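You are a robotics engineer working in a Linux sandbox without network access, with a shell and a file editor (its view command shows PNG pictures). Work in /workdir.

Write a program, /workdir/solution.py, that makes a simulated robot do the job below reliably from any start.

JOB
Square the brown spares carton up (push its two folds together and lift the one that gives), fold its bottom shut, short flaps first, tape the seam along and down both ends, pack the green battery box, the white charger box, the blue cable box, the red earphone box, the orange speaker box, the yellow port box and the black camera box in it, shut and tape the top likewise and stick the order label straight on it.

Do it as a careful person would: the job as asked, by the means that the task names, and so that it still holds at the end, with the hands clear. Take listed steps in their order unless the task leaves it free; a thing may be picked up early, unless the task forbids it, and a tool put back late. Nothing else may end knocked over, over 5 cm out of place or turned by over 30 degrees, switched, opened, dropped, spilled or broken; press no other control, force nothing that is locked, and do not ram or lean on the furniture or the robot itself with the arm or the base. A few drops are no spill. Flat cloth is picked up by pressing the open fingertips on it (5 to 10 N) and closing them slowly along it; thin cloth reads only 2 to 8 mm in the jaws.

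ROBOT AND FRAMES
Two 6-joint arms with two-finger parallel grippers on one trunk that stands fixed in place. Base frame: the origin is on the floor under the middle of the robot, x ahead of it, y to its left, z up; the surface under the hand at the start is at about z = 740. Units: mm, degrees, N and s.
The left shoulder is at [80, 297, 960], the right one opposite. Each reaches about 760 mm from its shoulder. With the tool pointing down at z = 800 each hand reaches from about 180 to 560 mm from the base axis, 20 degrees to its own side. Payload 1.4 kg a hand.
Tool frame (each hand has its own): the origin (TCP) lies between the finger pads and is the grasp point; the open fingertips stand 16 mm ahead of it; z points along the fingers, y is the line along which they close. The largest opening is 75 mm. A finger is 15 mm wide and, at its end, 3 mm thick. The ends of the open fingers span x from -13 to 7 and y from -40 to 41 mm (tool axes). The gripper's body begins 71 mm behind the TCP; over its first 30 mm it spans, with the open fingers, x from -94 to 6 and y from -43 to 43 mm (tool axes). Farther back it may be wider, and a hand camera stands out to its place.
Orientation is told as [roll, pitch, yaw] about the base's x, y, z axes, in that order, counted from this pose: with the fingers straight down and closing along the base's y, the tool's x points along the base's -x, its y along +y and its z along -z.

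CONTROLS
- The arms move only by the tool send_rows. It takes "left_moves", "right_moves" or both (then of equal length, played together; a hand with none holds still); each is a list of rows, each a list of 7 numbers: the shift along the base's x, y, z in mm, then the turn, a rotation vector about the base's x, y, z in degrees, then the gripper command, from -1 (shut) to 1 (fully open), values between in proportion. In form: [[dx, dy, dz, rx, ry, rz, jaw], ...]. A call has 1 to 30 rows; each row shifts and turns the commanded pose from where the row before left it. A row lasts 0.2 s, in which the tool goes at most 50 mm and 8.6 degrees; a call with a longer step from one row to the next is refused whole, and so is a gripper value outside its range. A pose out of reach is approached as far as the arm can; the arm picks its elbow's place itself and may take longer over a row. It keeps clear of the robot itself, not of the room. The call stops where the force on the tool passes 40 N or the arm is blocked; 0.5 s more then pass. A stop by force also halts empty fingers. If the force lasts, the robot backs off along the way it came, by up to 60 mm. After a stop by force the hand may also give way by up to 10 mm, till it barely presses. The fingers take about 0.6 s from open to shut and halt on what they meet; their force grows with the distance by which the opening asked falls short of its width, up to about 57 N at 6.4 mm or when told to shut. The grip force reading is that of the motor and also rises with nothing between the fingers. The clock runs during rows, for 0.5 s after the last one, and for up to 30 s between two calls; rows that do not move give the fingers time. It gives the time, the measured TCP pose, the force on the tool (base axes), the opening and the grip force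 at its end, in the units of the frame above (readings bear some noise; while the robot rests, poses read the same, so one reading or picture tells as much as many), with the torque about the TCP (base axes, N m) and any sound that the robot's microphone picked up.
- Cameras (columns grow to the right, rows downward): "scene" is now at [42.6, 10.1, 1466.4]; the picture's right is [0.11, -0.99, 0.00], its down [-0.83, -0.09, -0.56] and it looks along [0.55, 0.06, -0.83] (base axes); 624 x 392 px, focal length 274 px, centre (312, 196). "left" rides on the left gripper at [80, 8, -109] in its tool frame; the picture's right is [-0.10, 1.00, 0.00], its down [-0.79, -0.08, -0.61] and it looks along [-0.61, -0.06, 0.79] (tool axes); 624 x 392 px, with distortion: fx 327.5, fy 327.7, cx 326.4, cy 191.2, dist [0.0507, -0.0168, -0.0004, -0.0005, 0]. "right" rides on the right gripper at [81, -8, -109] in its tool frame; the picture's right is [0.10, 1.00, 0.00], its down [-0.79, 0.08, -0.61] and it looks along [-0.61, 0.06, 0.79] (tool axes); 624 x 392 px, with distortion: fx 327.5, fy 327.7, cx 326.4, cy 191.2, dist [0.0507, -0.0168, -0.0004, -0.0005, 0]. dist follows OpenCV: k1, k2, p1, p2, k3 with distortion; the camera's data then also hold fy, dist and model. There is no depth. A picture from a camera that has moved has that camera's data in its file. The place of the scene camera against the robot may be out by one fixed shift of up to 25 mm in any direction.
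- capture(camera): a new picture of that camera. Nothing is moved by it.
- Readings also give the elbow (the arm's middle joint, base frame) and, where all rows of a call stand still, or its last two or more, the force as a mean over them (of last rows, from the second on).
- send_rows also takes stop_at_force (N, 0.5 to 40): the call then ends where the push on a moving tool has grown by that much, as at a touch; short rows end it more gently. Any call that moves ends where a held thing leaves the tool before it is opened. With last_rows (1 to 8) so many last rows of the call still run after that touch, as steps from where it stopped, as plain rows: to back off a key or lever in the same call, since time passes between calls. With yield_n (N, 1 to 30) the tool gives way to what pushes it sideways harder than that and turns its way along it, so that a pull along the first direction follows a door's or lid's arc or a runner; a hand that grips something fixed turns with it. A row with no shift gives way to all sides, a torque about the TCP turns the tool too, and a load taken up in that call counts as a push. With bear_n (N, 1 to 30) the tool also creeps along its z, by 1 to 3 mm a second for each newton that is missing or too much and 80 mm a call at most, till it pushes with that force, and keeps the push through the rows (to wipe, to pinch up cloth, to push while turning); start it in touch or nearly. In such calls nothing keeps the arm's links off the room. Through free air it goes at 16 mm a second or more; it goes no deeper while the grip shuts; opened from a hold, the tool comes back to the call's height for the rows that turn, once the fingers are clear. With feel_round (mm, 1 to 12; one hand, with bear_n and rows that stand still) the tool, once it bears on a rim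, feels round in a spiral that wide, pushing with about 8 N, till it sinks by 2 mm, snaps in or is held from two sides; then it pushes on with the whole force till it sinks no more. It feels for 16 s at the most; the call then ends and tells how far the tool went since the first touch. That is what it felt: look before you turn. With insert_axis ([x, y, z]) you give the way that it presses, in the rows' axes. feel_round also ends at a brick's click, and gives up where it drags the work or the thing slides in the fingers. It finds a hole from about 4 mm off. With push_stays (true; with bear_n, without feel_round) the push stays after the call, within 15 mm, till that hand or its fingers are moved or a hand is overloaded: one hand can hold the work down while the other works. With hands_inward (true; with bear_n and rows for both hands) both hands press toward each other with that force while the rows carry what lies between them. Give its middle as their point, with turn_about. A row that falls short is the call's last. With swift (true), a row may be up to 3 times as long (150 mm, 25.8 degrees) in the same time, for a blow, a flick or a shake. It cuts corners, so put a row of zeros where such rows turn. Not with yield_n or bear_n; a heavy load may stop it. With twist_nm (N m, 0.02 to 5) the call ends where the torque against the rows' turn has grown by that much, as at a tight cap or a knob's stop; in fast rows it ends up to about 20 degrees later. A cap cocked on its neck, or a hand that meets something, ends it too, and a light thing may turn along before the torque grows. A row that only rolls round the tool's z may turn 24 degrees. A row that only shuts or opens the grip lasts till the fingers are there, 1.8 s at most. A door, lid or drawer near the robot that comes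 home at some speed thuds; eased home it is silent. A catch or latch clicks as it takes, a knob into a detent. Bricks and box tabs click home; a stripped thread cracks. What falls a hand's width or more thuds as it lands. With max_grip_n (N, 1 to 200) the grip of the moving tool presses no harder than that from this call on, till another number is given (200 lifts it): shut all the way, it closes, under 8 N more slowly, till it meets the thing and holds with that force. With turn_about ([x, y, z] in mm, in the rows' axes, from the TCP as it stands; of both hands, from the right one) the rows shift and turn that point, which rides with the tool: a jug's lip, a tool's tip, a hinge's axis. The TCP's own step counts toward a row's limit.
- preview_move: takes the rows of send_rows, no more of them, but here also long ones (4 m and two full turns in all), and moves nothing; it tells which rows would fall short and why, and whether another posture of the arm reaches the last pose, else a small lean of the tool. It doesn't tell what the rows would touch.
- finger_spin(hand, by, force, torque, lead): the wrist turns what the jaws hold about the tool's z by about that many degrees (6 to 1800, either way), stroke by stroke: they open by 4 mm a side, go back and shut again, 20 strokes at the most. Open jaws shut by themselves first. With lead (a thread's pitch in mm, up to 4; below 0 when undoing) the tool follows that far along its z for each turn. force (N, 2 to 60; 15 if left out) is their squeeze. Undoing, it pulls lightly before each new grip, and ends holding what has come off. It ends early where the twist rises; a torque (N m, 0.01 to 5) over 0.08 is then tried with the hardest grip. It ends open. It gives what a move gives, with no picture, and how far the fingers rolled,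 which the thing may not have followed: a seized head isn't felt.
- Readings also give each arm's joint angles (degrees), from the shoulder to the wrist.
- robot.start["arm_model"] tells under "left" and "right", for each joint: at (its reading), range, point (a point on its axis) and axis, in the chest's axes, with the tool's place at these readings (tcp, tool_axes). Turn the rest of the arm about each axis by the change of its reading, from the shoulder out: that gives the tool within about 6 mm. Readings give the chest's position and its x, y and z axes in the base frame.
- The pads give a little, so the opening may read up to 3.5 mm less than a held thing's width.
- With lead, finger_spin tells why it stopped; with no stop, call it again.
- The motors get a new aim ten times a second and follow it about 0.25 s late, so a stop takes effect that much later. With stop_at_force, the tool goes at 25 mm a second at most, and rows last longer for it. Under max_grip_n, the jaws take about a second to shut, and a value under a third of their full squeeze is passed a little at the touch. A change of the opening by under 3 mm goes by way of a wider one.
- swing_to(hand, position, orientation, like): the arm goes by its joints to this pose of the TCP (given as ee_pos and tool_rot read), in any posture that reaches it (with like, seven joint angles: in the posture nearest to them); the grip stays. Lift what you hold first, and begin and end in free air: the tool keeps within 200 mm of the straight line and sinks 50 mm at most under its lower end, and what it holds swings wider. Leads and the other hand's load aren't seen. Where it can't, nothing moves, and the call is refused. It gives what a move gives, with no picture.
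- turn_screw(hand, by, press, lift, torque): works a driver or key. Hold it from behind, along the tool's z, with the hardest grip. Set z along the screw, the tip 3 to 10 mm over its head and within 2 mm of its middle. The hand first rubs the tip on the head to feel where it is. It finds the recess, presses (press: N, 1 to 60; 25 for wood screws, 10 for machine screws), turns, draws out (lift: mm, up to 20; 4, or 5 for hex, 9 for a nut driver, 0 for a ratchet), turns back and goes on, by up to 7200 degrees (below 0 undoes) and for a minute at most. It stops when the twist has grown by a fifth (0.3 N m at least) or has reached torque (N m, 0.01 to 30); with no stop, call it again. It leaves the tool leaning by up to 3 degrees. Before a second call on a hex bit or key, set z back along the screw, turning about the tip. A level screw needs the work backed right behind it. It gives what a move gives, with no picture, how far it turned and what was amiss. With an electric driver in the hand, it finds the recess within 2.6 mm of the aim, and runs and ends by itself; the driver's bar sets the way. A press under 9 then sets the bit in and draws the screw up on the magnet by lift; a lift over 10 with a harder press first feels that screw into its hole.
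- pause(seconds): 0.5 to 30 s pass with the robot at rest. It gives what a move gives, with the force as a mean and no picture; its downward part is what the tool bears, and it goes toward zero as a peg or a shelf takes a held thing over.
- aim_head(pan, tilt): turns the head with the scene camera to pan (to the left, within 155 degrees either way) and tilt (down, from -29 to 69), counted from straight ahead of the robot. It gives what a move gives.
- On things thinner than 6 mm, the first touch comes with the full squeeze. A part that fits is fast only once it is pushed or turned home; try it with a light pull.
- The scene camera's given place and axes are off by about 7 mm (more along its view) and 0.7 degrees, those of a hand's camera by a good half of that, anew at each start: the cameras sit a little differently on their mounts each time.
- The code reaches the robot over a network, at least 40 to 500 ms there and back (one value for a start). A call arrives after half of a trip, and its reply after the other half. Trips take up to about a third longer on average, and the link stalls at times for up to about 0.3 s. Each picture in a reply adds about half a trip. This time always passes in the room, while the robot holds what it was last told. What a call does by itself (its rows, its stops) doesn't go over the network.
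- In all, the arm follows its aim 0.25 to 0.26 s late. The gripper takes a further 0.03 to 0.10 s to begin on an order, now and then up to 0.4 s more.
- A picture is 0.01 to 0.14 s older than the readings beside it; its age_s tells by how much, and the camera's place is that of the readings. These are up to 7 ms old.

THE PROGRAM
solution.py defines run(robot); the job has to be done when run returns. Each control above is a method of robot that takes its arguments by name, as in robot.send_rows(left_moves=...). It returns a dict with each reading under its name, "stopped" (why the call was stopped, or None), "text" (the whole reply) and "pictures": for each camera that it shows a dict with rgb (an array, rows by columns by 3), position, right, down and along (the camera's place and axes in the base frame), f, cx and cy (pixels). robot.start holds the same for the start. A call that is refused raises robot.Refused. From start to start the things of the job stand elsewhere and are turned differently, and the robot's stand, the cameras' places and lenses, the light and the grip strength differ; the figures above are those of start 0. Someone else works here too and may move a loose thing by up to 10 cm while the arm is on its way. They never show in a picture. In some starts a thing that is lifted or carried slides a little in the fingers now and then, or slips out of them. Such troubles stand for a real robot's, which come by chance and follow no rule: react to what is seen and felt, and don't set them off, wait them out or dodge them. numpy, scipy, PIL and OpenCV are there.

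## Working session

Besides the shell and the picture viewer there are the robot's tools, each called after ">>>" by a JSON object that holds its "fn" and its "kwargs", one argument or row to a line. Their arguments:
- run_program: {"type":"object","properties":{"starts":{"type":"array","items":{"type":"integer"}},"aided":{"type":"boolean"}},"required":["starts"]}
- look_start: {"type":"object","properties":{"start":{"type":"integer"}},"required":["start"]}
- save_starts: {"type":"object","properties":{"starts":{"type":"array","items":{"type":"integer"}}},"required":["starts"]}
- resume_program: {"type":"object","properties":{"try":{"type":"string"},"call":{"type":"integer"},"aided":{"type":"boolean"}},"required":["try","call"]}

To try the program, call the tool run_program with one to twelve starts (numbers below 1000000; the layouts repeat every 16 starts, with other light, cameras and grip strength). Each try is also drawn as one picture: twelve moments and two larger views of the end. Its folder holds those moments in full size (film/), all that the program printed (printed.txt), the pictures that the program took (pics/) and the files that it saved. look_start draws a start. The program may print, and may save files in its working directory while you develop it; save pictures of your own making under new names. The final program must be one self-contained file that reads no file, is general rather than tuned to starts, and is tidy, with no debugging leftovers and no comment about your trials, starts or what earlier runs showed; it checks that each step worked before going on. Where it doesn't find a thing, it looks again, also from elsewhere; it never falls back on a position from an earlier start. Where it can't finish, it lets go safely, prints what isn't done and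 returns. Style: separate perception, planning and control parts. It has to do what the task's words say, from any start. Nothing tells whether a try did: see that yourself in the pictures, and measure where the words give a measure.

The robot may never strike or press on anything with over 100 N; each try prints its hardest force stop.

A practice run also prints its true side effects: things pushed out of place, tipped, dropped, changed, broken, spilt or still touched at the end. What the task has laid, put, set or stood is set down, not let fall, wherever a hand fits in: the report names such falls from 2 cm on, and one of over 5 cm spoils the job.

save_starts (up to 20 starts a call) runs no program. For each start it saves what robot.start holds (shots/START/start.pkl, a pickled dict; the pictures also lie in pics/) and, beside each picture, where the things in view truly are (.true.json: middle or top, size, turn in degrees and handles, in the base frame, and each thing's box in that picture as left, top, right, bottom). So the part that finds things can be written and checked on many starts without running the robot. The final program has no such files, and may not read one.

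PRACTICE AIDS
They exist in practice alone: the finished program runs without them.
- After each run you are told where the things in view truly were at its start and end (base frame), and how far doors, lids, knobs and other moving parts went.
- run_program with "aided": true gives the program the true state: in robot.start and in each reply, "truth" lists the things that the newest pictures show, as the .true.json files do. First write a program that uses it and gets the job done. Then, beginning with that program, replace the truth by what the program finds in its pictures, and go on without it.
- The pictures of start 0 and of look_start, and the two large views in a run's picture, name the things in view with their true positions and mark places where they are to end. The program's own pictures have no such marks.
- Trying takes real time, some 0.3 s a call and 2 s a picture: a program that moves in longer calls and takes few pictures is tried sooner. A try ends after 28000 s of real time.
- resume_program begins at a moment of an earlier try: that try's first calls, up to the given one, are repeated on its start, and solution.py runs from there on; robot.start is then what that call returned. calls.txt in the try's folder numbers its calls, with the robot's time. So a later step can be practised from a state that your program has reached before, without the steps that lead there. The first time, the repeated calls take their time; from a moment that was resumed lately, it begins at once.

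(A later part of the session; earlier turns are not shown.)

```bash
cd /workdir && wc -l p/*.py && cat p/i_job.py
```

```text
   180 p/a_geometry.py
   201 p/b_robot.py
   248 p/c_things.py
   279 p/d_see.py
   306 p/e_find.py
   245 p/f_moves.py
   557 p/g_plan.py
   200 p/h_control.py
   864 p/i_job.py
  3080 total
# ======================================================================================================
# The job
# ======================================================================================================

class Worker:
    """The robot's plain skills: getting about, looking, and taking things up and putting them down."""

    HEAD_AIMS = ((-5, 58), (15, 55), (-25, 55))
    BOX_GRIP, FULL_GRIP = 30, 200

    def __init__(self, robot):
        self.rig, self.world = Rig(robot), World()
        self.arms = self.rig.arms
        self.planner = Planner(self.world, self.arms)
        self.tints, self.scene_slip = {}, Pose()
        self.taken_from = {}

    # ---- getting about

    def travel(self, rest=0, **goals):
        """Bring hands to aims through free air: together if they can, or else in the order given."""
        balls = {hand: arm.balls(arm.wanted, arm.width) for hand, arm in self.arms.items()}
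        paths = {}
        for hand, goal in goals.items():
            arm = self.arms[hand]
            if max(arm.aim.pose.gap(goal.pose)) > 0.5 or arm.aim.jaw != goal.jaw:
                paths[hand] = self.planner.route(hand, arm.wanted, goal, max(arm.width, goal.jaw), balls[OTHER[hand]])
                balls[hand] = arm.balls(paths[hand][-1], goal.jaw)
        for group in [paths] if len(paths) == 2 and self.planner.apart(paths) else [{hand: paths[hand]} for hand in paths]:
            self.rig.follow(group, {hand: goal.jaw for hand, goal in goals.items()}, rest)

    def go_alone(self, hand, goal):
        """Bring one hand to a halt at an aim, with the other at rest."""
        self.travel(3, **{OTHER[hand]: resting(OTHER[hand]), hand: goal})

    def rest(self):
        self.travel(3, **{hand: resting(hand) for hand in HANDS})

    def withdraw(self):
        """Come to rest from wherever a step broke off."""
        hands = sorted(HANDS, key=lambda hand: len(self.arms[hand].load.blocks))
        for order in (hands, hands[::-1], hands):
            try:
                return self.draw_back(order)
            except Failed as trouble:
                print(f"While drawing back, {trouble}.")
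        raise Failed("the hands cannot be drawn back")

    def draw_back(self, hands):
        """Ease off, get clear, lay down what is held where it came from, and rest."""
        for hand, arm in self.arms.items():
            if arm.load.blocks and arm.width < 5:
                arm.load = Load()
            if not arm.load.blocks and arm.aim.jaw < arm.width - 1:
                self.rig.jaws(hand, min(arm.width + 12, OPEN))
        with contextlib.suppress(Failed):
            self.rig.move(**{hand: Aim(arm.pose, arm.aim.jaw) for hand, arm in self.arms.items()})
        for hand in hands:
            arm, other = self.arms[hand], self.arms[OTHER[hand]]
            self.rig.move(speed=80, **{hand: self.planner.retreat(hand, arm.wanted, arm.aim.jaw, other.balls(other.wanted, other.width))})
        for hand in sorted(hands, key=lambda hand: len(self.arms[hand].load.blocks)):
            if hand in self.rig.adrift:
                self.rig.anchor(hand)
            if self.arms[hand].load.blocks:
                self.put(hand, self.taken_from[hand])
            self.travel(3, **{hand: resting(hand)})
            self.rig.anchor(hand)

    # ---- looking

    def look(self, name):
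        picture = self.rig.picture(name)
        if name in self.arms:
            arm = self.arms[name]
            camera = HandShot(picture, name, arm.mount, arm.lead, arm.width)
            camera.pose = camera.place(arm.errors)
        else:
            camera = Camera(picture)
            camera.pose = camera.pose @ self.scene_slip
        camera.tint = self.tints.get(name, camera.tint)
        return camera.without([part for hand, arm in self.arms.items() if hand != name for part in arm.kin.parts(arm.angles, arm.width)], 7)

    def look_from_rest(self):
        self.rest()
        return [self.look(name) for name in ("scene", *HANDS)]

    def look_closely(self, hand, target, distance):
        self.go_alone(hand, self.planner.view(hand, target, distance))
        return self.look(hand)

    def look_round(self, hands=HANDS):
        """Pictures of the table, one by one as they are needed: by the head, and then from over each part of it."""
        self.rest()
        yield self.look("scene")
        for hand in hands:
            for x, y in ((-170, 330), (50, 330), (30, 60), (-200, 60)):
                yield self.look_closely(hand, self.world.table((x, y * SIDE[hand], 0)), 420)

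    def calibrate(self):
        """Find the flat carton and the table, and by them the errors of the arms and the cameras."""
        world = self.world
        self.rest()
        self.scene_slip = Pose()
        for pan, tilt in self.HEAD_AIMS:
            self.rig.aim_head(pan, tilt)
            scene = self.look("scene")
            scene.tint = self.tints["scene"] = table_tint(scene)
            ground = find_flat_carton(scene)
            if ground is not None:
                break
        else:
            raise Failed("the flat carton is not to be seen")
        scene.tint = self.tints["scene"] = tint_round(scene, ground)
        world.carton, world.table = Carton.lying(ground, Carton.FLAT), find_table(scene, ground)
        world.board = find_board(scene, world.table)
        shots = {hand: [] for hand in HANDS}
        for hand in HANDS:
            for view in self.planner.calibration_views(hand):
                self.go_alone(hand, view)
                shots[hand].append(self.look(hand))
            self.tints[hand] = card_tint(shots[hand], ground)
            for shot in shots[hand]:
                shot.tint = self.tints[hand]
        calibration = Calibration(scene, shots, ground, world.table)
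        trace("calibration", [len(s) for s in shots.values()], calibration.quality, calibration)
        if calibration.quality < 0.75:
            raise Failed("the pictures of the carton do not agree")
        ground, world.table, place, errors = calibration.unpack(calibration.x)
        world.carton, self.scene_slip = Carton.lying(ground, Carton.FLAT), calibration.first[2].inv() @ place
        for hand, arm in self.arms.items():
            arm.correct(errors[hand])

    def seek(self, what, find, hands=HANDS):
        """What find makes of the first picture round the table in which it finds anything."""
        for camera in self.look_round(hands):
            found = find(camera)
            if found:
                return found
        raise Failed(f"{what} is not to be seen")

    def seek_gun(self):
        near = self.world.table @ Pose((-100, -250, 0))
        self.world.gun = self.seek("the tape gun", lambda camera: find_gun(
            [camera.without(self.world.carton.parts())], near, 260, range(0, 360, 8)), HANDS[::-1])

    def seek_label(self):
        near, leaflet = self.world.table @ level(100, -300, Label.FEEDER_HIGH, -40), World.leaflet(self.world.board).corners
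        return self.seek("the label", lambda camera: find_label(camera.without([leaflet]), near, 160, range(-60, 61, 5)), ["right"])

    def seek_boxes(self, names):
        """Look round for boxes.  Those that nowhere show as lying flat are sought as tipped, in the same pictures."""
        boxes = self.world.boxes
        try:
            for tipped, cameras in zip((False, True), itertools.tee(self.look_round())):
                for camera in cameras:
                    boxes.update(find_boxes(camera, self.world, [name for name in names if name not in boxes], tipped))
                    if all(name in boxes for name in names):
                        return
        finally:
            self.world.missed.clear()
        raise Failed("a box is not to be seen")

    def box(self, name):
        """A box on the table, which is looked for if its place is not known."""
        if name not in self.world.boxes:
            self.seek_boxes([name])
        return self.world.boxes[name]

    def see_box(self, hand, expected, reach):
        """Note where a hand's camera shows a box that is expected before it.  Returns the box, or None."""
        score, box = find_near_box(self.look(hand), self.world, expected, reach)
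        trace("box", (score, box))
        self.world.boxes[box.name] = box
        if score < 0.4:
            del self.world.boxes[box.name]
            self.world.missed.append(expected)
        return self.world.boxes.get(box.name)

    def see_carton(self, *guesses):
        """Find the carton, which is much like one of the guesses.  Returns the pictures."""
        cameras, guesses = self.look_from_rest(), list(guesses or [self.world.carton])
        wider = [Carton(guess.pose.moved(0, 0, turn), corner, guess.flaps).on_table() for guess in guesses
                 for turn in (0, 45, -45, 90) for corner in (guess.corner, 50, 65, 118)[:4 if guess.flaps.max() < 60 else 1]]
        for first, tried, reach in ((0, guesses, 120), (0, wider, 200), (1, wider, 200), (2, wider, 200)):
            carton = find_carton(cameras[first:] + cameras[:first], tried, reach)
            if carton is not None:
                self.world.carton = carton
                return cameras
        raise Failed("the carton is not to be seen as it should be")

    def check_carton(self):
        """Make sure that the carton is still where it was last seen."""
        if has_moved(self.look("scene"), self.world.carton):
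            raise Failed("the carton has moved")

    # ---- taking and putting

    def take(self, hand, way, widths, load, grip):
        """Go down a way, grip a thing of one of the widths at its end, and lift it."""
        self.rig.move(speed=70, rest=2, **{hand: way[:-1]})
        trace("over", hand)
        self.arms[hand].trim()
        self.rig.move(speed=25, rest=1, **{hand: way[-1]})
        if self.arms[hand].miss[2] > 13 or np.abs(np.subtract(widths, self.rig.jaws(hand, 0.0, grip))).min() > 6:
            self.rig.jaws(hand, way[-1].jaw)
            raise Failed(f"the {hand} hand has missed its grasp")
        trace("took", hand, widths)
        self.arms[hand].load, self.taken_from[hand] = load, way
        self.rig.move(speed=90, **{hand: [way[-1].shifted(UP * 15).opened(0), way[0].opened(0)]})

    def put(self, hand, way, out=None):
        """Carry what is held to the start of a way, set it down at its end, and come out open, or back the same way."""
        arm, shut = self.arms[hand], [aim.opened(0) for aim in way]
        self.travel(**{hand: shut[0]})
        self.rig.move(speed=100, **{hand: shut[1:-1]})
        for aside in ((0, 0, 0), (0, 12, 0), (0, -12, 0), (-10, 0, 0), (10, 0, 0), (0, 0, 0)):
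            if self.lower(hand, shut[-2].shifted(aside), shut[-1].shifted(aside)):
                break
        else:
            self.rig.move(speed=40, **{hand: arm.aim.shifted(UP * (arm.miss[2] - 4))})
        trace("put", aside, hand)
        arm.load = Load()
        if arm.width < 10:
            raise Failed(f"the {hand} hand has lost what it held")
        self.rig.move(rest=3, **{hand: [arm.aim, arm.aim, arm.aim.opened(way[-1].jaw)]})
        out = out or way[-2::-1]
        self.rig.move(speed=40, **{hand: out[0].shifted(aside)})
        self.rig.move(speed=100, **{hand: out[1:]})

    def lower(self, hand, over, down):
        """Lower what is held.  Returns whether it gets down, and does not come to rest on something else."""
        arm = self.arms[hand]
        self.rig.move(speed=60, rest=2, **{hand: [over, down.shifted(UP * 8)]})
        trace("lowered", hand)
        if arm.miss[2] < 13:
            arm.trim()
        self.rig.move(speed=25, **{hand: down})
        return arm.miss[2] < 13

    def take_box(self, name, plan):
        """Take up a box as plan(box) tells.  Returns that plan, or None if there is none."""
        for _ in range(4):
            planned = self.box(name)
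            chosen = plan(planned)
            if chosen is None:
                return None
            hand, grasp, *_ = chosen
            self.go_alone(hand, reaching(planned, grasp)[0])
            box = self.see_box(hand, planned, 30)
            if box and box.size[2] == planned.size[2] and max(box.pose.gap(planned.pose)) < 15:
                del self.world.boxes[name]
                self.take(hand, reaching(box, grasp), [box_width(box, grasp), *box.size], box_load(box, grasp), self.BOX_GRIP)
                return chosen
        raise Failed(f"the {name} box is never where it was seen")

    def take_gun(self, grasp):
        """Take up the gun with the right hand.  Lying flat, it shows well enough from over its handle for a last look."""
        gun = self.world.gun
        self.travel(3, right=reaching_gun(gun, grasp)[0])
        if not Gun.tilt(gun):
            gun = find_gun([self.look(name).without(self.world.carton.parts()) for name in ("scene", "right")], gun, 20, (-4, 0, 4))
        if gun is None or max(gun.gap(self.world.gun)) > 15:
            raise Failed("the gun has moved")
        self.world.gun = None
        self.take("right", reaching_gun(gun, grasp), [handle_width(grasp) - 2], gun_load(grasp), self.FULL_GRIP)

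    def put_gun(self, grasp, place):
        self.put("right", reaching_gun(place, grasp))
        self.world.gun = place

    def lay_gun_flat(self):
        """Find the gun.  If it is tipped, roll it back on to its plate, a quarter turn at a time."""
        for _ in range(5):
            self.seek_gun()
            if Gun.tilt(self.world.gun):
                cameras = [self.look_from_rest()[0], self.look_closely("right", self.world.gun.p, 380)]
                cameras = [camera.without(self.world.carton.parts()) for camera in cameras]
                self.world.gun = find_gun(cameras, self.world.gun, 60, range(-16, 17, 8)) or self.world.gun
            if not Gun.tilt(self.world.gun):
                return
            lean, then = Gun.ROLLED_BACK[Gun.tilt(self.world.gun)]
            grasp, frame = self.planner.gun_rolling()
            self.take_gun(grasp)
            self.put("right", *leaning_gun(frame, lean, grasp))
            self.world.gun = frame @ Gun.settled(then)
        raise Failed("the gun does not come to lie flat")


class Job(Worker):
    """The steps of the job.  Each one checks its outcome, and can be begun again if it fails."""

    TRIES = 6

    def __init__(self, robot):
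        super().__init__(robot)
        self.work = self.gun_home = self.gun_parking = self.labelling = None
        self.push_height = 3.3

    def steps(self):
        def closing(end):
            return [(f"fold the short flaps of the {end}", self.fold_short),
                    (f"turn the {end}'s seam to the gun", lambda: self.draw(self.work)), (f"shut and tape the {end}", self.tape)]
        return [("calibrate the arms and cameras", self.calibrate), ("find the things", self.survey), ("clear the place of work", self.clear),
< truncated lines 314-594 >
...s()})
        self.check_carton()
        self.rig.move(speed=65, **ways(SHORT_FOLD))
        trace("overbent", *HANDS)
        self.rig.pause(12)
        self.rig.move(speed=100, **ways(SHORT_RELEASE))
        standing, self.world.carton = self.world.carton, self.world.carton.folded(90, 90, 0, 0)
        self.see_carton(self.world.carton, standing)
        if self.world.carton.flaps[standing.upper][:2].min() < 60:
            raise Failed("the short flaps do not stay down")

    def move_gun(self, place, suits=lambda gun: False):
        """Lay the gun in a place, unless it suits as it lies.  If no one grasp gets it there, it goes by way of its parking."""
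        for slack in (8, 14, 20, 20, 20):
            self.lay_gun_flat()
            far, turn = self.world.gun.gap(place)
            if far < slack and turn < 8 or suits(self.world.gun):
                return
            carries = ((*self.planner.carry_grasp([self.world.gun, stop], turn=turn), stop)
                       for stop in (place, self.gun_parking) for turn in (0, 180))
            grasp, _, stop = best_of(carries, lambda carry: carry[1], -4.0)[0]
            self.take_gun(grasp)
            self.put_gun(grasp, stop)
        raise Failed("the gun does not come to lie in its place")

    def put_gun_back(self):
        if self.gun_home is not None:
            self.move_gun(self.gun_home)

    def fold_long(self, lid):
        """Fold both long flaps down, and leave the left hand holding them."""
        folds, begin = self.planner.long_folds(lid), np.clip(self.world.carton.flaps[self.world.carton.upper][2:].min() - 5, 0, 75)
        self.travel(2, **{hand: fold(lid, 0, 0, 40) for hand, fold in folds.items()})
        self.check_carton()
        self.rig.move(speed=60, **{hand: [fold(lid, begin / 2, 0, 20), fold(lid, begin, 0, 8)] for hand, fold in folds.items()})
        self.push_flaps_down({hand: partial(fold, lid) for hand, fold in folds.items()}, begin)
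        self.world.carton = self.world.carton.folded(90, 90, 90, 90)
        straddle = partial(straddling, folds["left"].args[-1], lid)
        self.rig.move(speed=40, rest=2, left=[straddle(*state) for state in STRADDLE])
        off = self.arms["right"].aim.pushing((0, 0, 0))
        self.rig.move(speed=80, right=[off, off.shifted(lid.R @ (0, -60, 40))])
        trace("held", "left")
        if np.linalg.norm(self.arms["left"].miss) > 22:
            raise Failed("the left hand does not hold the long flaps down")

    def push_flaps_down(self, folds, begin):
        """Turn two flaps from an angle on, with the force that each needs.  The fingers wait for a flap that lags, or they would slip on it."""
        angle, lag, extra = begin, 8.0, {"left": 0.0, "right": -1.0}
        for _ in range(18):
            angle = min(angle + np.interp(lag, (6, 13), (14, 1)), 90)
            force = np.interp(angle - begin, (10, 24), (4.5, 7.5))
            self.rig.move(speed=50, **{hand: fold(angle, force + extra[hand], 4) for hand, fold in folds.items()})
            trace("long", angle, *HANDS)
            lag = max(-arm.miss @ unit(arm.aim.push) for arm in self.arms.values())
            if max(np.linalg.norm(arm.miss) for arm in self.arms.values()) > 26:
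                raise Failed("the fingers have slipped on the long flaps")
            if angle == 90 and lag < 10:
                return
            for hand, arm in self.arms.items():
                extra[hand] = np.clip(extra[hand] + 0.9 * arm.lacking(unit(arm.aim.push)), 2 - force, 12 - force)
        raise Failed("the long flaps do not go down")

    def tape(self):
        if self.world.carton.flaps[self.world.carton.upper].min() > 80 and self.is_taped():
            return
        self.draw(self.work, slack=1.6 if self.planner.taping_ease(self.world.carton.lid) > -1 else 0.6)
        lid = self.world.carton.lid
        self.move_gun(self.gun_parking, lambda gun: max(gun.gap(self.gun_parking)) < 20 and self.planner.tape_grasp(lid, gun)[1] > 0)
        grasp, _ = self.planner.tape_grasp(lid, self.world.gun)
        steady, _ = self.planner.steady(lid, grasp)
        trace("taping", self.planner.tape_grasp(lid, self.world.gun)[1], grasp.R[0, 2], self.planner.steady(lid, grasp)[1], steady.args[:2])
        self.fold_long(lid)
        self.take_gun(grasp)
        self.tape_far_end(grasp, lid)
        self.tape_seam(grasp, lid, steady)
        self.travel(left=resting("left"))
        self.put_gun(grasp, self.gun_parking)
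        if not self.is_taped():
            raise Failed("the tape does not cover the seam and both ends")

    def is_taped(self):
        """Whether the tape shows along the seam and down both ends."""
        cameras, lid = self.see_carton(), self.world.carton.lid
        end = Carton.LONG / 2 + Carton.CARD
        self.go_alone("right", self.planner.view_from("right", lid((end, 0, -25)), 300, lid.R[:, 0], 53))
        lines = ((cameras, (-115, 0, 0), (115, 0, 0)), (cameras[:2], (-end, 0, -8), (-end, 0, -34)),
                 ([self.look("right")], (end, 0, -10), (end, 0, -34)))
        shares = [max(tape_share(camera, lid, *line) for camera in seen_by) for seen_by, *line in lines]
        trace("taped", shares)
        return min(shares) > 0.84

    def tape_far_end(self, grasp, lid):
        """Stick the tape to the far wall, against the left hand's hold, and roll it up and over the edge."""
        hold, right, way = self.arms["left"].aim, self.arms["right"], partial(stroke, grasp, lid)

        def holding(*pushes):
            return [hold.pushing(hold.push + lid.R[:, 0] * push) for push in pushes]
        self.travel(right=way(TAPE_APPROACH)[0])
        self.rig.move(speed=60, right=way(TAPE_APPROACH))
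        trace("stroke", lid, "near")
        self.rig.listen()
        self.rig.move(speed=35, rest=2, right=way(TAPE_STICK), left=holding(0, 1, 2, 3))
        trace("stroke", lid, "stuck")
        at_wall = right.point
        self.rig.move(speed=35, right=way(TAPE_UP[:1]))
        heard = self.rig.listen()
        if "rip" not in heard + self.roll(35, right=way(TAPE_UP[1:]), left=holding(3, 2, 1, 0)):
            raise Failed("the tape has not taken on the carton")
        trace("stroke", lid, "up")
        self.tape_over_edge(way, lambda: (at_wall - right.point) @ lid.R[:, 0])
        trace("stroke", lid, "over")
        for back in ((), TAPE_BACK):
            if "rip" in self.roll(35, right=way([*back, *TAPE_ON])) and np.linalg.norm(right.miss) < 40:
                return
            trace("stroke", lid, "dry")
        raise Failed("the tape has not taken on the flaps")

    def tape_over_edge(self, way, beyond_wall):
        """Bring the roller over the far edge in small steps, and press it down by degrees once it is on the flaps.

        Pressed down too soon, it rolls back off their ends; but the tape tears if it is drawn far without pressure.
        """
        along, push = 124.0, 0.0
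        for _ in range(16):
            self.roll(35, right=way([(along, 11 if push else 14 + 0.24 * (124 - along), 22, 0, -push)]))
            trace("edge", along, push, beyond_wall(), "right")
            if beyond_wall() < 24:
                along, push = max(along - 5, 75), push if beyond_wall() > 17 else 0.0
            elif push < 6:
                along, push = along - 2, push + 2
            else:
                return
        raise Failed("the gun does not get over the carton's edge")

    def tape_seam(self, grasp, lid, steady):
        """With the flaps held by the tape, take the left hand aside, and roll along the seam and on over the near end."""
        hold = self.arms["left"].aim
        aside = [hold.pushing(-UP * 3), hold.shifted(lid.R @ (-5, 0, 12)), hold.shifted(lid.R @ (-20, 80, 20)),
                 steady().shifted(lid.R @ (-40, 40, 25)), steady().shifted(UP * 12)]
        trace("stroke", lid, "on")
        self.rig.move(speed=100, left=aside)
        self.rig.move(speed=40, left=[steady(2), steady(6), steady(10)])
        self.roll(60, right=stroke(grasp, self.as_felt(lid), TAPE_ALONG))
        trace("stroke", lid, "along")
        self.tape_near_end(grasp, self.as_felt(lid), steady)
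        self.rig.move(speed=80, left=[steady(), *aside[:2:-1]])

    def as_felt(self, lid):
        """A lid at the height at which the gun's roller rests on it."""
        return lid.shifted(UP * np.clip(lid.inv()(self.arms["right"].point)[2] - Gun.ROLLER_RADIUS, -8, 3))

    def tape_near_end(self, grasp, lid, steady):
        """Feel for the lid's near edge with the roller, roll down the wall against the left hand's hold, and cut."""
        self.roll(30, right=stroke(grasp, lid, TAPE_OUT), left=steady(14))
        for _ in range(3):
            trace("stroke", lid, "out")
            if self.arms["right"].miss[2] < 8:
                break
            lid = lid @ Pose((-6, 0, -2))
            self.roll(30, right=stroke(grasp, lid, TAPE_OUT[-1:]))
        self.rig.move(speed=32, right=stroke(grasp, lid, TAPE_IN), left=[steady(14, -push) for push in (1, 2, 3)])
        trace("stroke", lid, "down")
        for aim in stroke(grasp, lid, TAPE_CUT):
            if "snap" in self.rig.listen():
                break
            self.rig.move(turn=15, right=aim)
        self.rig.move(speed=50, right=stroke(grasp, lid, TAPE_LEAVE), left=steady(14))

    def roll(self, speed, **ways):
        """A move during which the tape has to stay whole.  Returns what is heard."""
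        self.rig.move(speed=speed, **ways)
        heard = self.rig.listen()
        if "snap" in heard:
            raise Failed("the tape has torn")
        return heard

    # ---- packing and labelling

    def pack(self, name):
        """Put a box into the carton.  It is in once the jaws have held it all the way to its place there."""
        if name not in self.world.boxes and self.has_fallen_in(name):
            return
        for _ in range(6):
            chosen = self.take_box(name, self.planner.packing)
            if chosen or not (self.shift(self.box(name), [], self.planner) or self.unblock(self.box(name))):
                break
        if chosen is None:
            raise Failed(f"the {name} box cannot be taken as it lies")
        hand, _, place, way = chosen
        self.check_carton()
        self.put(hand, way)
        self.world.packed[name] = place.at(self.world.carton.lid.inv() @ place.pose)
        trace("stowed", self.world.packed[name].pose.p, place)

    def has_fallen_in(self, name):
        """Look for a box that is lost, in the carton and on the table.  Returns whether it is in the carton."""
        lid = self.world.carton.lid
        expected = Box(name, lid.shifted(-UP * 80))
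        self.go_alone("left", self.planner.view_from("left", expected.pose.p, 370, UP, 0))
        score, box = find_packed(self.look("left"), lid, expected, self.world.packed.values())
        trace("packed", (score, box), lid.inv()(box.pose.p))
        if score < 0.65:
            try:
                self.seek_boxes([name])
                return False
            except Failed:
                if score < 0.2:
                    raise
        self.world.packed[name] = box.at(lid.inv() @ box.pose)
        return True

    def unblock(self, box):
        """Move one of the boxes that lie in front of or beside a box.  Returns whether there was any way to."""
        zones = [self.planner.lane(box), Block(box.pose, box.size + 70)]
        others = [other for other in self.world.boxes.values() if other is not box and Solids(zones).clearance(other.balls) < 0]
        return any(self.shift(other, zones, self.planner) for other in sorted(others, key=lambda other: other.pose.p[0]))

    def label(self):
        self.move_gun(self.gun_parking, lambda gun: self.planner.label_moves()[1] > 3)
        if self.labelling is None or self.stuck_label() is None:
            self.bring_label()
        spot, _, dab = self.labelling
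        self.press_label(partial(dab, self.world.carton.lid @ spot))
        stuck = self.stuck_label()
        if stuck is None or abs(wrap(stuck.yaw - self.world.carton.lid.yaw, 180)) > 8:
            raise Failed("the label does not lie straight on the carton")

    def stuck_label(self):
        """Where the label lies on the carton, or None."""
        cameras, place = self.see_carton(), self.world.carton.lid @ self.labelling[0]
        return next(filter(None, (find_label(camera, place, 40, range(-30, 31, 3)) for camera in cameras)), None)

    def bring_label(self):
        world, carton = self.world, self.world.carton
        seen = find_label(self.look_closely("right", world.feeder.p, 300), world.feeder, 110, range(-30, 31, 3))
        world.feeder = seen or self.seek_label()
        self.labelling, rating = self.planner.label_moves()
        spot, hold, dab = self.labelling
        trace("label", spot.p, hold.args, dab.args, rating)
        if rating < -3:
            raise Failed("the label cannot be brought to the carton")
        self.take_label(partial(hold, world.feeder))
        scene = self.look("scene")
        if has_moved(scene, carton):
            world.carton = find_carton([scene], [carton], 120) or carton
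        self.lay_label(partial(hold, world.carton.lid @ spot), partial(dab, world.carton.lid @ spot))

    def take_label(self, hold):
        approach, lift = ([hold(*state) for state in states] for states in (LABEL_APPROACH, LABEL_LIFT))
        self.travel(right=approach[0])
        self.rig.move(speed=80, right=approach[:2])
        self.rig.move(speed=30, rest=2, right=approach[2])
        self.arms["right"].trim()
        self.rig.move(speed=30, rest=1, right=approach[2:])
        trace("round label", "right")
        self.rig.move(rest=3, right=lift[:1])
        self.rig.move(speed=80, right=lift)

    def lay_label(self, hold, dab):
        """Lay the label's far end on the carton, pin it there with the left hand, and let the near end go."""
        laying, leaving = ([hold(*state) for state in states] for states in (LABEL_LAY, LABEL_LEAVE))
        self.travel(2, right=laying[0], left=dab(45, 60, 60))
        trace("label held", "right")
        self.rig.move(speed=40, right=laying)
        self.rig.move(speed=50, rest=2, left=[dab(42, 0, 22), dab(42, 0, 1), dab(42, 0, 0, 5)])
        self.rig.move(speed=40, rest=3, right=[leaving[0].opened(0), leaving[0]])
        self.rig.move(speed=30, right=leaving)
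        self.travel(right=resting("right"))

    def press_label(self, dab):
        last = (42, 0)
        if self.arms["left"].aim.pose.gap(dab(*last).pose)[0] > 5:
            self.go_alone("left", dab(*last, 25))
        for spot in LABEL_DABS:
            self.rig.move(speed=70, rest=1, left=[dab(*last), dab(*last, 12), dab(*spot, 12), dab(*spot), dab(*spot, 0, 5)])
            last = spot
        self.rig.move(speed=70, left=[dab(*last), dab(*last, 60)])


def run(robot):
    Job(robot).run()
```

```bash
cd /workdir && sed -n 312,470p p/i_job.py
```

```text
        undone = []
        for index, (name, step) in enumerate(self.steps()):
            if trace("step", self, index, name): continue
            if undone and step != self.put_gun_back:
                undone.append(name)
                continue
            try:
                self.attempt(step)
            except Exception as trouble:
                print(f"Stopped at step {index + 1}, as {trouble}.")
                undone.append(name)
        print(f"Not done: {'; '.join(undone)}." if undone else "The order is packed, taped and labelled.")

    def attempt(self, step):
        """Try a step until it works.  Whatever goes wrong, the hands let go safely and come to rest."""
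        for done in range(self.TRIES):
            try:
                if done and self.work is not None:
                    self.take_stock()
                return step()
            except Exception as trouble:
                trace("failed", trouble)
                print(f"Drawing back, as {trouble}.")
                self.withdraw()
                if done + 1 == self.TRIES:
                    raise

    def take_stock(self):
        """See where the carton and the gun have got to.  Long flaps that are not taped spring up."""
        carton = self.world.carton
        sprung = [carton.folded(90, 90, angle, angle) for angle in (25, 52) if carton.stands and carton.flaps[carton.upper][0] > 60]
        self.see_carton(carton, *sprung)
        self.seek_gun()

    # ---- getting ready

    def survey(self):
        self.rest()
        self.world.board = find_board(self.look("scene"), self.world.table)
        self.seek_gun()
        self.world.feeder = self.seek_label()
        self.seek_boxes(Box.SIZES)
        self.work, self.gun_home = self.planner.work_place(), self.world.gun
        self.gun_parking = self.planner.gun_parking(self.work)

    def zones(self):
        """The room on the table that has to stay clear of boxes."""
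        zones = Planner.work_zones(self.work) + [Block(self.planner.open_carton().pose, (265, 200, 200))]
        zones += [Block(block.pose, block.size + 20) for block in Gun.blocks(self.gun_parking)]
        return zones + Planner.squaring_zones(self.planner.flat_place(), self.work)

    def clear(self):
        """Move each box that would be in the way, or could not be reached once the carton stands."""
        for box in sorted(self.world.boxes.values(), key=lambda box: box.pose.p[0]):
            self.attempt(partial(self.clear_away, box.name))

    def clear_away(self, name):
        zones = self.zones()
        for _ in range(4):
            box, later = self.box(name), self.planner.foreseen(name, self.gun_parking)
            lies_well = not box.tipped and Solids(zones).clearance(box.balls) > 0 and later.within_reach(box)
            if lies_well or not self.shift(box, zones, later):
                return

    def shift(self, box, zones, later):
        """Lay a tipped box flat, put a box in a better place, or draw it nearer.  Returns whether there was any way to."""
        def plan(box):
            return box.tipped and self.planner.righting(box, zones) or self.planner.restaging(box, zones, later)
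        trace("shifting", box)
        chosen = self.take_box(box.name, plan)
        if chosen:
            hand, _, place, way = chosen
            self.put(hand, way)
        else:
            chosen = self.planner.slide(self.box(box.name))
            trace("slide", chosen and chosen[::2])
            if chosen is None:
                return False
            hand, on_top, place = chosen
            box = self.box(box.name)
            self.go_alone(hand, on_top(box.top, 0, 45))
            seen = self.see_box(hand, box, 30)
            if seen and np.linalg.norm(seen.top - box.top) < 25:
                self.slide(hand, on_top, *slide_points(seen, place))
        self.rig.pause(0.5)
        self.see_box(hand, place, 120)
        return True

    def slide(self, hand, on_top, start, end, press=5.5, drag=1.0):
        """Draw a thing over the table with the fingertips."""
        self.rig.move(speed=40, rest=2, **{hand: on_top(start, 0, 12)})
        self.arms[hand].trim()
        drawn = on_top(end).pushing(drag * unit(end - start) - press * UP)
        self.rig.move(speed=40, **{hand: [*[on_top(start, force) for force in (1, 3, press, press, press)], drawn, drawn, drawn,
                                          on_top(end, press / 2), on_top(end)]})
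        trace("slid", hand)
        self.rig.move(speed=70, **{hand: on_top(end, 0, 45)})

    # ---- squaring and turning the carton

    def make_room(self):
        """Draw the flat carton away from the gun, if it lies too close to it."""
        for _ in range(3):
            place = self.planner.flat_place()
            if self.world.carton.corner > 12 or place.gap(self.world.carton.ground)[0] < 1:
                return
            on_top, start, end = self.planner.carton_slide(place)
            self.go_alone("left", on_top(start, 0, 45))
            self.slide("left", on_top, start, end, 8.0, 4.0)
            self.see_carton()

    def square(self, creased=False):
        """Raise the walls of the lying carton.  New card springs back, so unless it is creased it is held well past square for a while."""
        self.make_room()
        carton = self.world.carton
        (first, last, brace, cage), rating = self.planner.squaring(carton.ground)
        trace("squaring", brace.args, cage.args, carton.ground.inv()(first.p), rating)
        if rating < -3:
            raise Failed("the hands have no room at the carton's folds")
        if carton.corner < 60:
            self.push_folds(first, last, brace, cage)
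            begin, top = 95, 135
        else:
            last, begin, top = first, carton.corner - 5, 142
            self.go_alone("right", cage(last, begin, 0, 0, 0, 45))
            self.rig.move(right=cage(last, begin))
        top, wait = (112, 2) if creased else (top, 20)
        self.rig.move(speed=60, right=[cage(last, corner, np.interp(corner, (95, 125), (3, 0)), np.interp(corner, (100, 140), (8, 4)))
                                       for corner in np.linspace(begin, top, 5)])
        trace("overbent", "right")
        self.rig.pause(wait)
        corners = np.linspace(top, max(top - 50, 85), 6)[1:]
        self.rig.move(speed=60, right=[cage(last, corner, 0, max(3 - (top - corner) / 12, 0)) for corner in corners]
                      + [cage(last, corners[-1], 0, 0, 30, 50)])
        self.world.carton = Carton.lying(last @ first.inv() @ carton.ground, 90)
        self.see_carton(*[Carton.lying(self.world.carton.ground, corner) for corner in (90, 65, 35, Carton.FLAT)])
        if abs(self.world.carton.corner - 92) > 9:
            raise Failed("the carton does not stay square")

    def push_folds(self, first, last, brace, cage):
        """Push the flat carton's folds together, and lift the one that gives until the walls stand."""
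        def squeeze(*states, ground=first, high=0.0, rest=0):
            states = [(max(corner, begin), force) for corner, force in states]
            self.rig.move(speed=50, turn=20, rest=rest, left=[brace(ground, *state, 0, high) for state in states],
                          right=[cage(ground, *state, 0, 0, np.interp(state[0], (12, 30), (raised, 0))) for state in states])
            trace("squeezed", raised, *HANDS)
        begin, raised = self.world.carton.corner, self.push_height - 1
        self.travel(2, left=brace(first, begin, 0, 8, 50), right=cage(first, begin, 0, 0, 12, 60))
        self.check_carton()
        self.rig.move(speed=80, left=brace(first, begin, 0, 7, 12), right=cage(first, begin, 0, 0, 12, 12))
        # The higher the fold is pushed, the more easily it gives; but too near its top the finger rides over it.
        for correction in range(4):
            self.rig.move(speed=30, left=brace(first, begin, 0, 3), right=cage(first, begin, 0, 0, 12, raised))
            squeeze((2, 3), (2, 3), (2, 6), (2, 6), rest=2)
            too_high = raised + self.arms["right"].miss[2] - self.push_height
            if abs(too_high) < 1.1 or begin > 8 or correction == 3:
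                break
            self.rig.move(speed=50, left=[brace(first, begin, 2), brace(first, begin, 0, 3)],
                          right=[cage(first, begin, force, 0, gap, raised) for force, gap in ((2, 0), (0, 12))])
```

View /workdir/pics/ends.png

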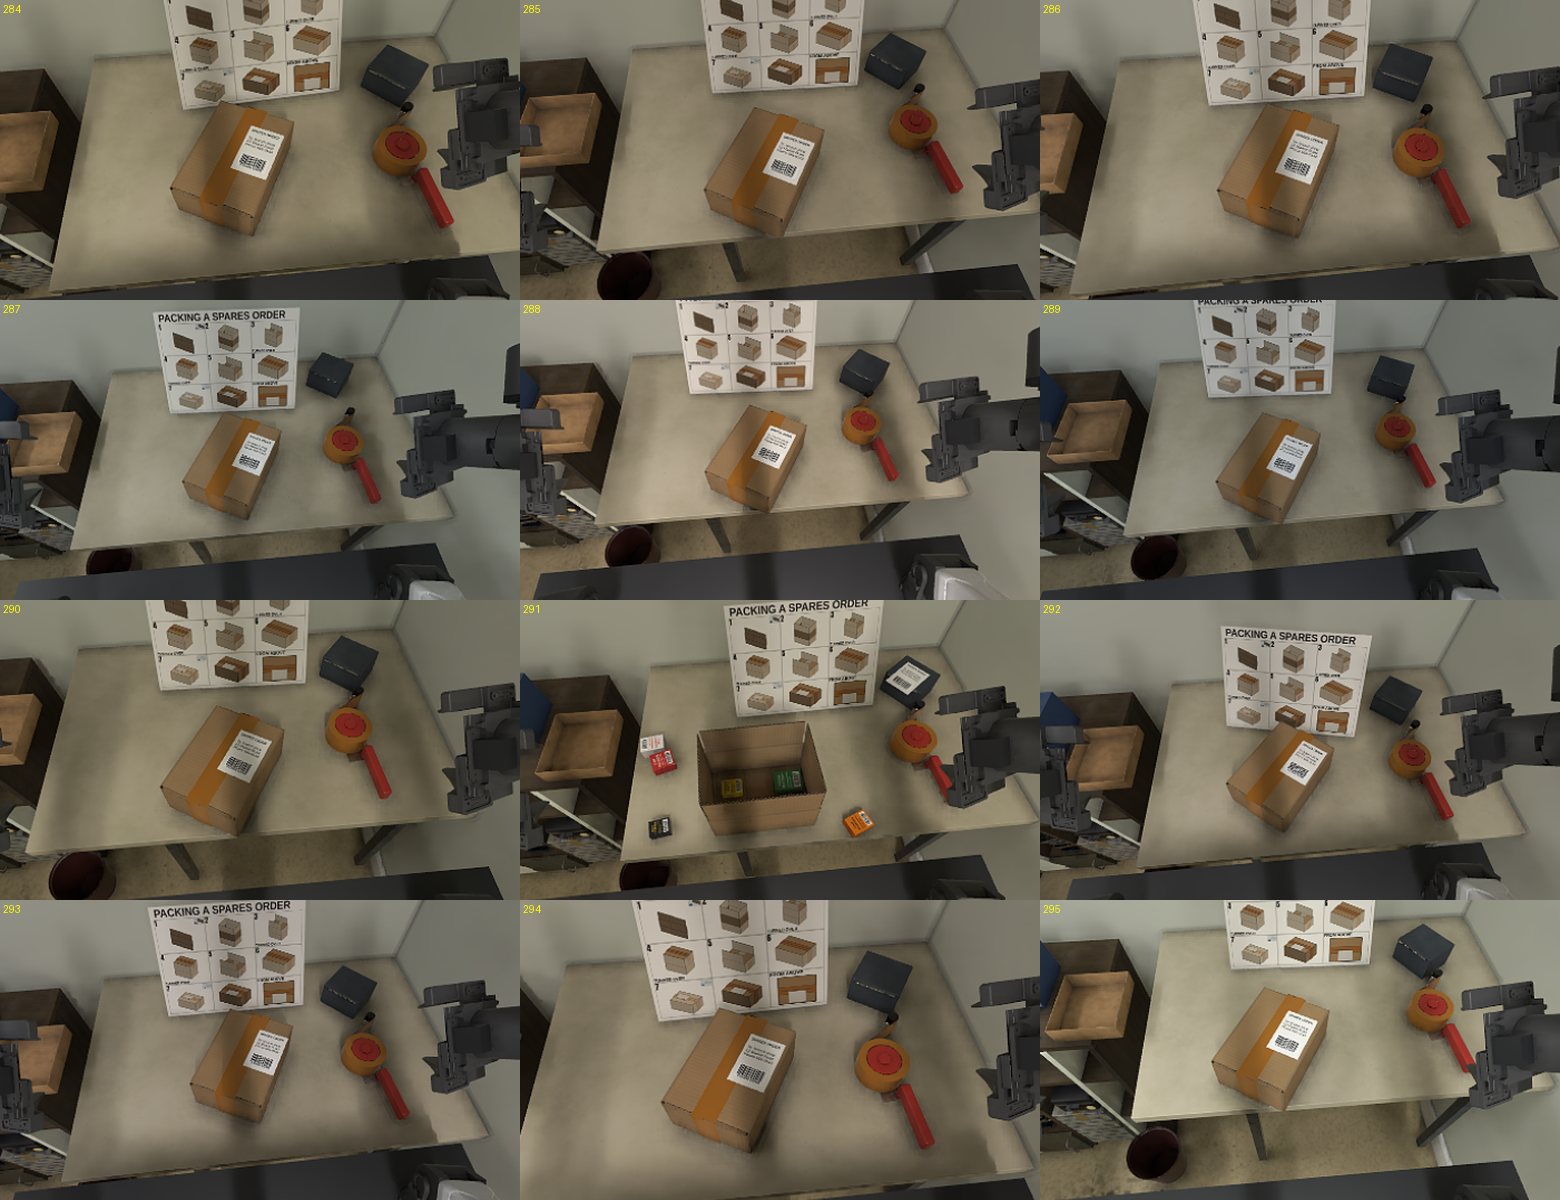

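View /workdir/runs/095_start291/pics/503_left.png

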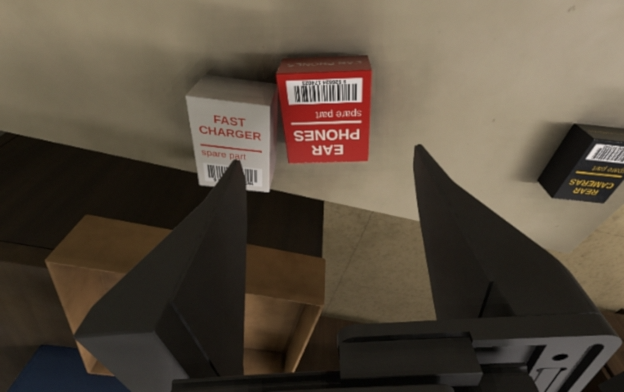

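View /workdir/runs/095_start291/pics/515_scene.png

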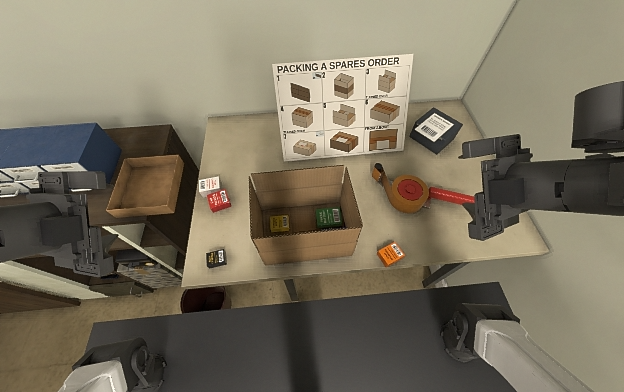

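```bash
cd /workdir && grep -n "^def \|^class " p/e_find.py && sed -n '/^def find_boxes/,/^def find_packed/p' p/e_find.py && sed -n '/^class Box/,/^class [A-Z][a-z]*[:(]/p' p/c_things.py | head -70 && sed -n '/^class World/,$p' p/c_things.py
```

```text
5:def settle(cameras, likeness, model, pose):
11:def table_tint(camera):
19:def tint_round(camera, ground):
25:def card_tint(cameras, ground):
31:def flat_parts(ground):
35:def find_flat_carton(camera):
42:def search_carton(camera, seen, carton, reach, turns=range(-30, 31, 6)):
48:def find_carton(cameras, guesses, reach):
60:def has_moved(camera, carton):
68:def fit_carton(cameras, carton):
80:def find_table(camera, ground):
89:def find_board(camera, table):
100:def gun_masks(camera, gun):
110:def find_gun(cameras, near, reach, turns):
135:def find_label(camera, near, reach, turns):
142:def find_box(camera, box, reach):
156:def find_near_box(camera, world, box, reach):
177:def find_boxes(camera, world, names, tipped):
196:def find_packed(camera, lid, box, others):
204:def tape_share(camera, lid, start, end):
212:def fingertip_pixels(cameras, expected):
227:class Calibration:
286:class HandShot(Camera):
def find_boxes(camera, world, names, tipped):
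    """Those of the named boxes that show on the table, flat or else tipped, other than where they were missed before the last time."""
    known = [World.leaflet(world.board), Label.feeder(world.feeder), Gun.blocks(world.gun)[2], *world.boxes.values()]
    camera = camera.without([block.corners for block in known] + Label.parts(world.feeder) + world.carton.parts() + Gun.parts(world.gun))
    camera.free *= camera.silhouette(World.tiles(world.table, (0, 35)), 1)
    found = {}
    for name in sorted(names, key=lambda name: name in COLOURLESS):
        taken = [box.corners for box in [*found.values(), *[box for box in world.missed[:-1] if box.name == name]]]
        score, box, _ = find_box(camera.without(taken), Box(name, world.table.shifted(UP * Box.SIZES[name][2] / 2)), 500)
        least = 0.5
        if tipped:
            score, box, _ = max((find_box(camera.without(taken), guess, 60) for guess in box.attitudes()[1:]), key=lambda result: result[0])
            least = 0.62 if name in COLOURLESS else 0.4
        trace("boxes", (score, box))
        if score > least:
            found[name] = box
    return found


def find_packed(camera, lid, box, others):
class Box(Block):
    """One of the boxes to be packed, with z up and x along the longer one of its level sides."""

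    SIZES = {"green": (72, 54, 18), "white": (62, 46, 34), "blue": (76, 40, 24), "red": (58, 52, 28),
             "orange": (56, 44, 26), "yellow": (52, 42, 20), "black": (48, 38, 22)}

    def __init__(self, name, pose, size=None):
        super().__init__(pose, self.SIZES[name] if size is None else size)
        self.name = name

    def at(self, pose):
        return Box(self.name, pose, self.size)

    @property
    def top(self):
        return self.pose.p + UP * self.size[2] / 2

    @property
    def tipped(self):
        return self.size[2] > self.size[1]

    def attitudes(self):
        """The box in its place: lying flat, standing on its side, and standing on its end."""
        long, wide, thick = self.SIZES[self.name]
        return [Box(self.name, self.pose.shifted(UP * (size[2] - self.size[2]) / 2), size)
                for size in ((long, wide, thick), (long, thick, wide), (wide, thick, long))]

    def leaning(self, angle):
        """The box as it is rolled about one of the edges along x that it stands on."""
        edge = self.size * (0, -np.sign(angle), -1) / 2
        return self.at(self.pose @ Pose(edge, rot_x(angle)) @ Pose(-edge))

    def fallen(self, angle):
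        """The tipped box once it has come to lie flat from leaning by an angle."""
        on_end = self.size[2] > self.size[0]
        return Box(self.name, level(*self.leaning(90 * np.sign(angle)).pose.p, self.pose.yaw + 90 * on_end))


class Gun:
class World:
    """What is known of the work place.  The table's frame is on its top, the board's under the middle of its foot.

    The boxes that are packed are placed in the frame of the carton's lid.  Those that are missed were not where they had been seen.
    """

    TABLE_SIZE = vec(650, 1000, 24)
    PLATE = span(Pose(), (-100, 166), (-400, 400), (775, 876))
    HEAD = span(Pose(), (-100, 65), (-90, 90), (1410, 1600))

    def __init__(self):
        self.table = self.board = self.gun = self.feeder = self.carton = None
        self.boxes, self.packed, self.missed = {}, {}, []

    @classmethod
    def top(cls, table):
        return Block(table.shifted(-UP * cls.TABLE_SIZE[2] / 2), cls.TABLE_SIZE)

    @classmethod
    def tiles(cls, table, heights):
        """The room between two heights over the table, in small parts."""
        xs, ys = (np.linspace(-size / 2, size / 2, 7) for size in cls.TABLE_SIZE[:2])
        return [span(table, x, y, heights).corners for x in zip(xs, xs[1:]) for y in zip(ys, ys[1:])]

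    def on_table(self, points):
        """How far points keep from the table's edge."""
        return (self.TABLE_SIZE[:2] / 2 - np.abs(self.table.inv()(points)[..., :2])).min()

    @staticmethod
    def leaflet(board, high=300, deep=4):
        return span(board @ Pose(R=rot_y(36)), (0, deep), (-210, 210), (0, high))

    def room(self):
        """All that stands fast, but for the table: the robot's plate, post, head and shoulders, the walls and the cupboard."""
        blocks = [self.PLATE, POST, self.HEAD]
        blocks += [span(Pose(Kinematics(hand).base), (-50, 48), (-50, 50), (-85, 55)) for hand in HANDS]
        if self.table is not None:
            blocks += [span(self.table, (-900, 900), (-900, -497), (-700, 1500)), span(self.table, (-150, 900), (520, 1500), (-700, 70)),
                       span(self.table, (-150, 900), (720, 1500), (0, 220)), self.leaflet(self.board)]
        return blocks

    def obstacles(self, *but):
        """Everything that a hand has to keep clear of, but for the things named."""
        groups = {name: [box] for name, box in self.boxes.items()}
        groups["table"] = [span(Pose(), (0, 1200), (-900, 900), (0, TABLE))] if self.table is None else [self.top(self.table)]
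        groups["gun"] = [] if self.gun is None else Gun.blocks(self.gun)
        groups["feeder"] = [] if self.feeder is None else [Label.feeder(self.feeder)]
        groups["carton"] = [] if self.carton is None else self.carton.panels()
        return self.room() + [block for name, blocks in groups.items() if name not in but for block in blocks]
```

```bash
cd /workdir && grep -n "    def " p/g_plan.py && sed -n '/# ---- boxes/,/# ---- label/p' p/g_plan.py | head -220
```

```text
42:    def __init__(self, world, arms):
47:    def judge(self, touched=(), ignored=(), extra=()):
55:        def ease(hand, aims, load=Load()):
67:    def choose(self, hand, move, choices, states, ease=None):
78:    def route(self, hand, start, goal, jaw, other):
86:        def room(q):
92:        def spare(path):
106:    def raised(self, hand, q, by):
112:    def detours(self, hand, start, end):
129:    def spaced(kin, corners):
138:    def apart(self, paths):
145:    def view(self, hand, target, distance):
151:    def view_from(self, hand, target, distance, direction, angle):
153:        def off(choice):
160:    def calibration_views(self, hand):
174:    def nearer(point):
177:    def heading(self, hand, point):
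182:    def work_place(self):
191:    def open_carton(self):
197:    def lids(work):
201:    def squaring(self, ground, ignored=()):
206:        def rated(along):
218:    def flat_place(self):
223:    def carton_slide(self, ground):
229:    def turning(self, goal):
246:    def pinches(self, frames, hold):
256:    def short_folds(self, lid):
260:    def long_folds(self, lid):
265:    def flap_way(self, hand, asides, states):
271:    def drawing(self, goal):
276:    def truing(self, goal):
286:    def taping_ease(self, lid):
292:    def stroke_ease(self, lid, grasp, ease):
298:    def steady(self, lid, grasp, ease=None):
305:    def tape_grasp(self, lid, place):
311:    def carry_grasp(self, places, ease=None, turn=0):
317:    def gun_rolling(self):
324:        def rated(frame):
343:    def gun_parking(self, work):
351:        def limits(place):
369:    def label_moves(self):
373:        def rated(along, skew):
379:            def beside(posture):
389:    def work_zones(work):
395:    def squaring_zones(ground, work):
400:    def stowing(self, name, hand):
410:    def stowed(self, name, spot):
427:    def packing(self, box):
435:        def choices():
446:    def foreseen(self, name, gun):
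453:    def grasps(self, box):
463:    def within_reach(self, box):
470:    def lane(self, box):
474:    def restaging(self, box, zones, later):
492:    def righting(self, box, zones):
505:    def free_places(self, box, hand, grasp, zones):
522:    def slide(self, box):
527:    def slides(self, box):
544:    def retreat(self, hand, start, jaw, other):
551:        def room(q):
```

```bash
cd /workdir && cat runs/095_start295/printed.txt; ls runs/095_start295; grep -n "capture" runs/095_start295/calls.txt | awk '{printf "%s ", $0; if (NR%4==0) print ""}' | cut -c1-260 | tail -42
```

```text
Drawing back, as the white box is never where it was seen.
Drawing back, as the black box cannot be taken as it lies.
Drawing back, as stopped in row 6 (left hand): the arm was blocked (forearm on something outside); the commanded pose is now the measured one.
The order is packed, taped and labelled.
calls.txt
film
film.png
pics
printed.txt
solution.py
3:3 7.0 s capture 5:5 13.7 s capture 7:7 18.3 s capture 9:9 23.0 s capture 
11:11 28.2 s capture 14:14 38.6 s capture 16:16 43.1 s capture 18:18 48.7 s capture 
20:20 53.2 s capture 22:22 57.8 s capture 24:24 62.8 s capture 27:27 73.6 s capture 
29:29 78.2 s capture 31:31 84.6 s capture 32:32 85.3 s capture 33:33 87.3 s capture 
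34:34 88.0 s capture 36:36 93.7 s capture 38:38 98.2 s capture 40:40 104.2 s capture 
42:42 110.1 s capture 44:44 116.0 s capture 46:46 121.8 s capture 48:48 127.6 s capture 
56:56 144.0 s capture 57:57 144.7 s capture 58:58 145.4 s capture 59:59 146.2 s capture 
60:60 148.2 s capture 62:62 154.2 s capture 75:75 181.4 s capture 77:77 187.6 s capture 
82:82 199.2 s capture 84:84 203.3 s capture 97:97 229.3 s capture 99:99 235.0 s capture 
118:118 300.7 s capture 119:119 301.4 s capture 120:120 302.0 s capture 123:123 312.7 s capture 
130:130 332.8 s capture 131:131 333.5 s capture 132:132 334.1 s capture 134:134 338.8 s capture 
139:139 364.6 s capture 140:140 365.2 s capture 141:141 365.9 s capture 149:149 387.5 s capture 
150:150 388.2 s capture 151:151 388.9 s capture 152:152 389.8 s capture 154:154 395.8 s capture 
155:155 396.5 s capture 168:168 426.3 s capture 170:170 433.8 s capture 182:182 455.5 s capture 
183:183 456.1 s capture 221:221 556.2 s capture 222:222 556.9 s capture 223:223 557.6 s capture 
225:225 562.1 s capture 227:227 569.4 s capture 234:234 588.6 s capture 235:235 589.2 s capture 
236:236 590.0 s capture 238:238 596.4 s capture 245:245 617.2 s capture 246:246 617.9 s capture 
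247:247 618.5 s capture 249:249 625.0 s capture 256:256 645.8 s capture 257:257 646.5 s capture 
258:258 647.1 s capture 266:266 666.1 s capture 267:267 666.8 s capture 268:268 667.5 s capture 
270:270 672.5 s capture 275:275 682.6 s capture 284:284 706.8 s capture 289:289 720.4 s capture 
291:291 725.0 s capture 296:296 738.1 s capture 298:298 742.9 s capture 303:303 756.0 s capture 
306:306 767.2 s capture 311:311 780.5 s capture 313:313 787.1 s capture 326:326 814.5 s capture 
328:328 818.3 s capture 333:333 828.7 s capture 342:342 855.0 s capture 347:347 865.3 s capture 
356:356 890.0 s capture 361:361 900.2 s capture 370:370 924.4 s capture 375:375 934.6 s capture 
390:390 969.6 s capture 391:391 970.3 s capture 392:392 970.9 s capture 393:393 971.8 s capture 
395:395 980.6 s capture 407:407 1006.4 s capture 408:408 1007.0 s capture 409:409 1007.7 s capture 
410:410 1008.5 s capture 412:412 1017.4 s capture 417:417 1028.3 s capture 419:419 1033.0 s capture 
424:424 1044.0 s capture 426:426 1050.7 s capture 439:439 1078.2 s capture 441:441 1083.8 s capture 
446:446 1094.3 s capture 456:456 1123.1 s capture 458:458 1126.3 s capture 471:471 1152.0 s capture 
473:473 1157.3 s capture 478:478 1167.5 s capture 487:487 1189.8 s capture 492:492 1215.1 s capture 
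493:493 1215.7 s capture 494:494 1216.4 s capture 502:502 1238.0 s capture 503:503 1238.7 s capture 
504:504 1239.3 s capture 505:505 1240.2 s capture 507:507 1247.8 s capture 519:519 1270.2 s capture 
520:520 1270.8 s capture 558:558 1369.9 s capture 559:559 1370.6 s capture 560:560 1371.2 s capture 
562:562 1375.8 s capture 564:564 1380.2 s capture 566:566 1387.0 s capture 573:573 1402.6 s capture 
590:590 1452.1 s capture 591:591 1452.7 s capture 592:592 1453.4 s capture 593:593 1454.3 s capture 
595:595 1460.4 s capture 596:596 1461.1 s capture 609:609 1491.6 s capture 
```

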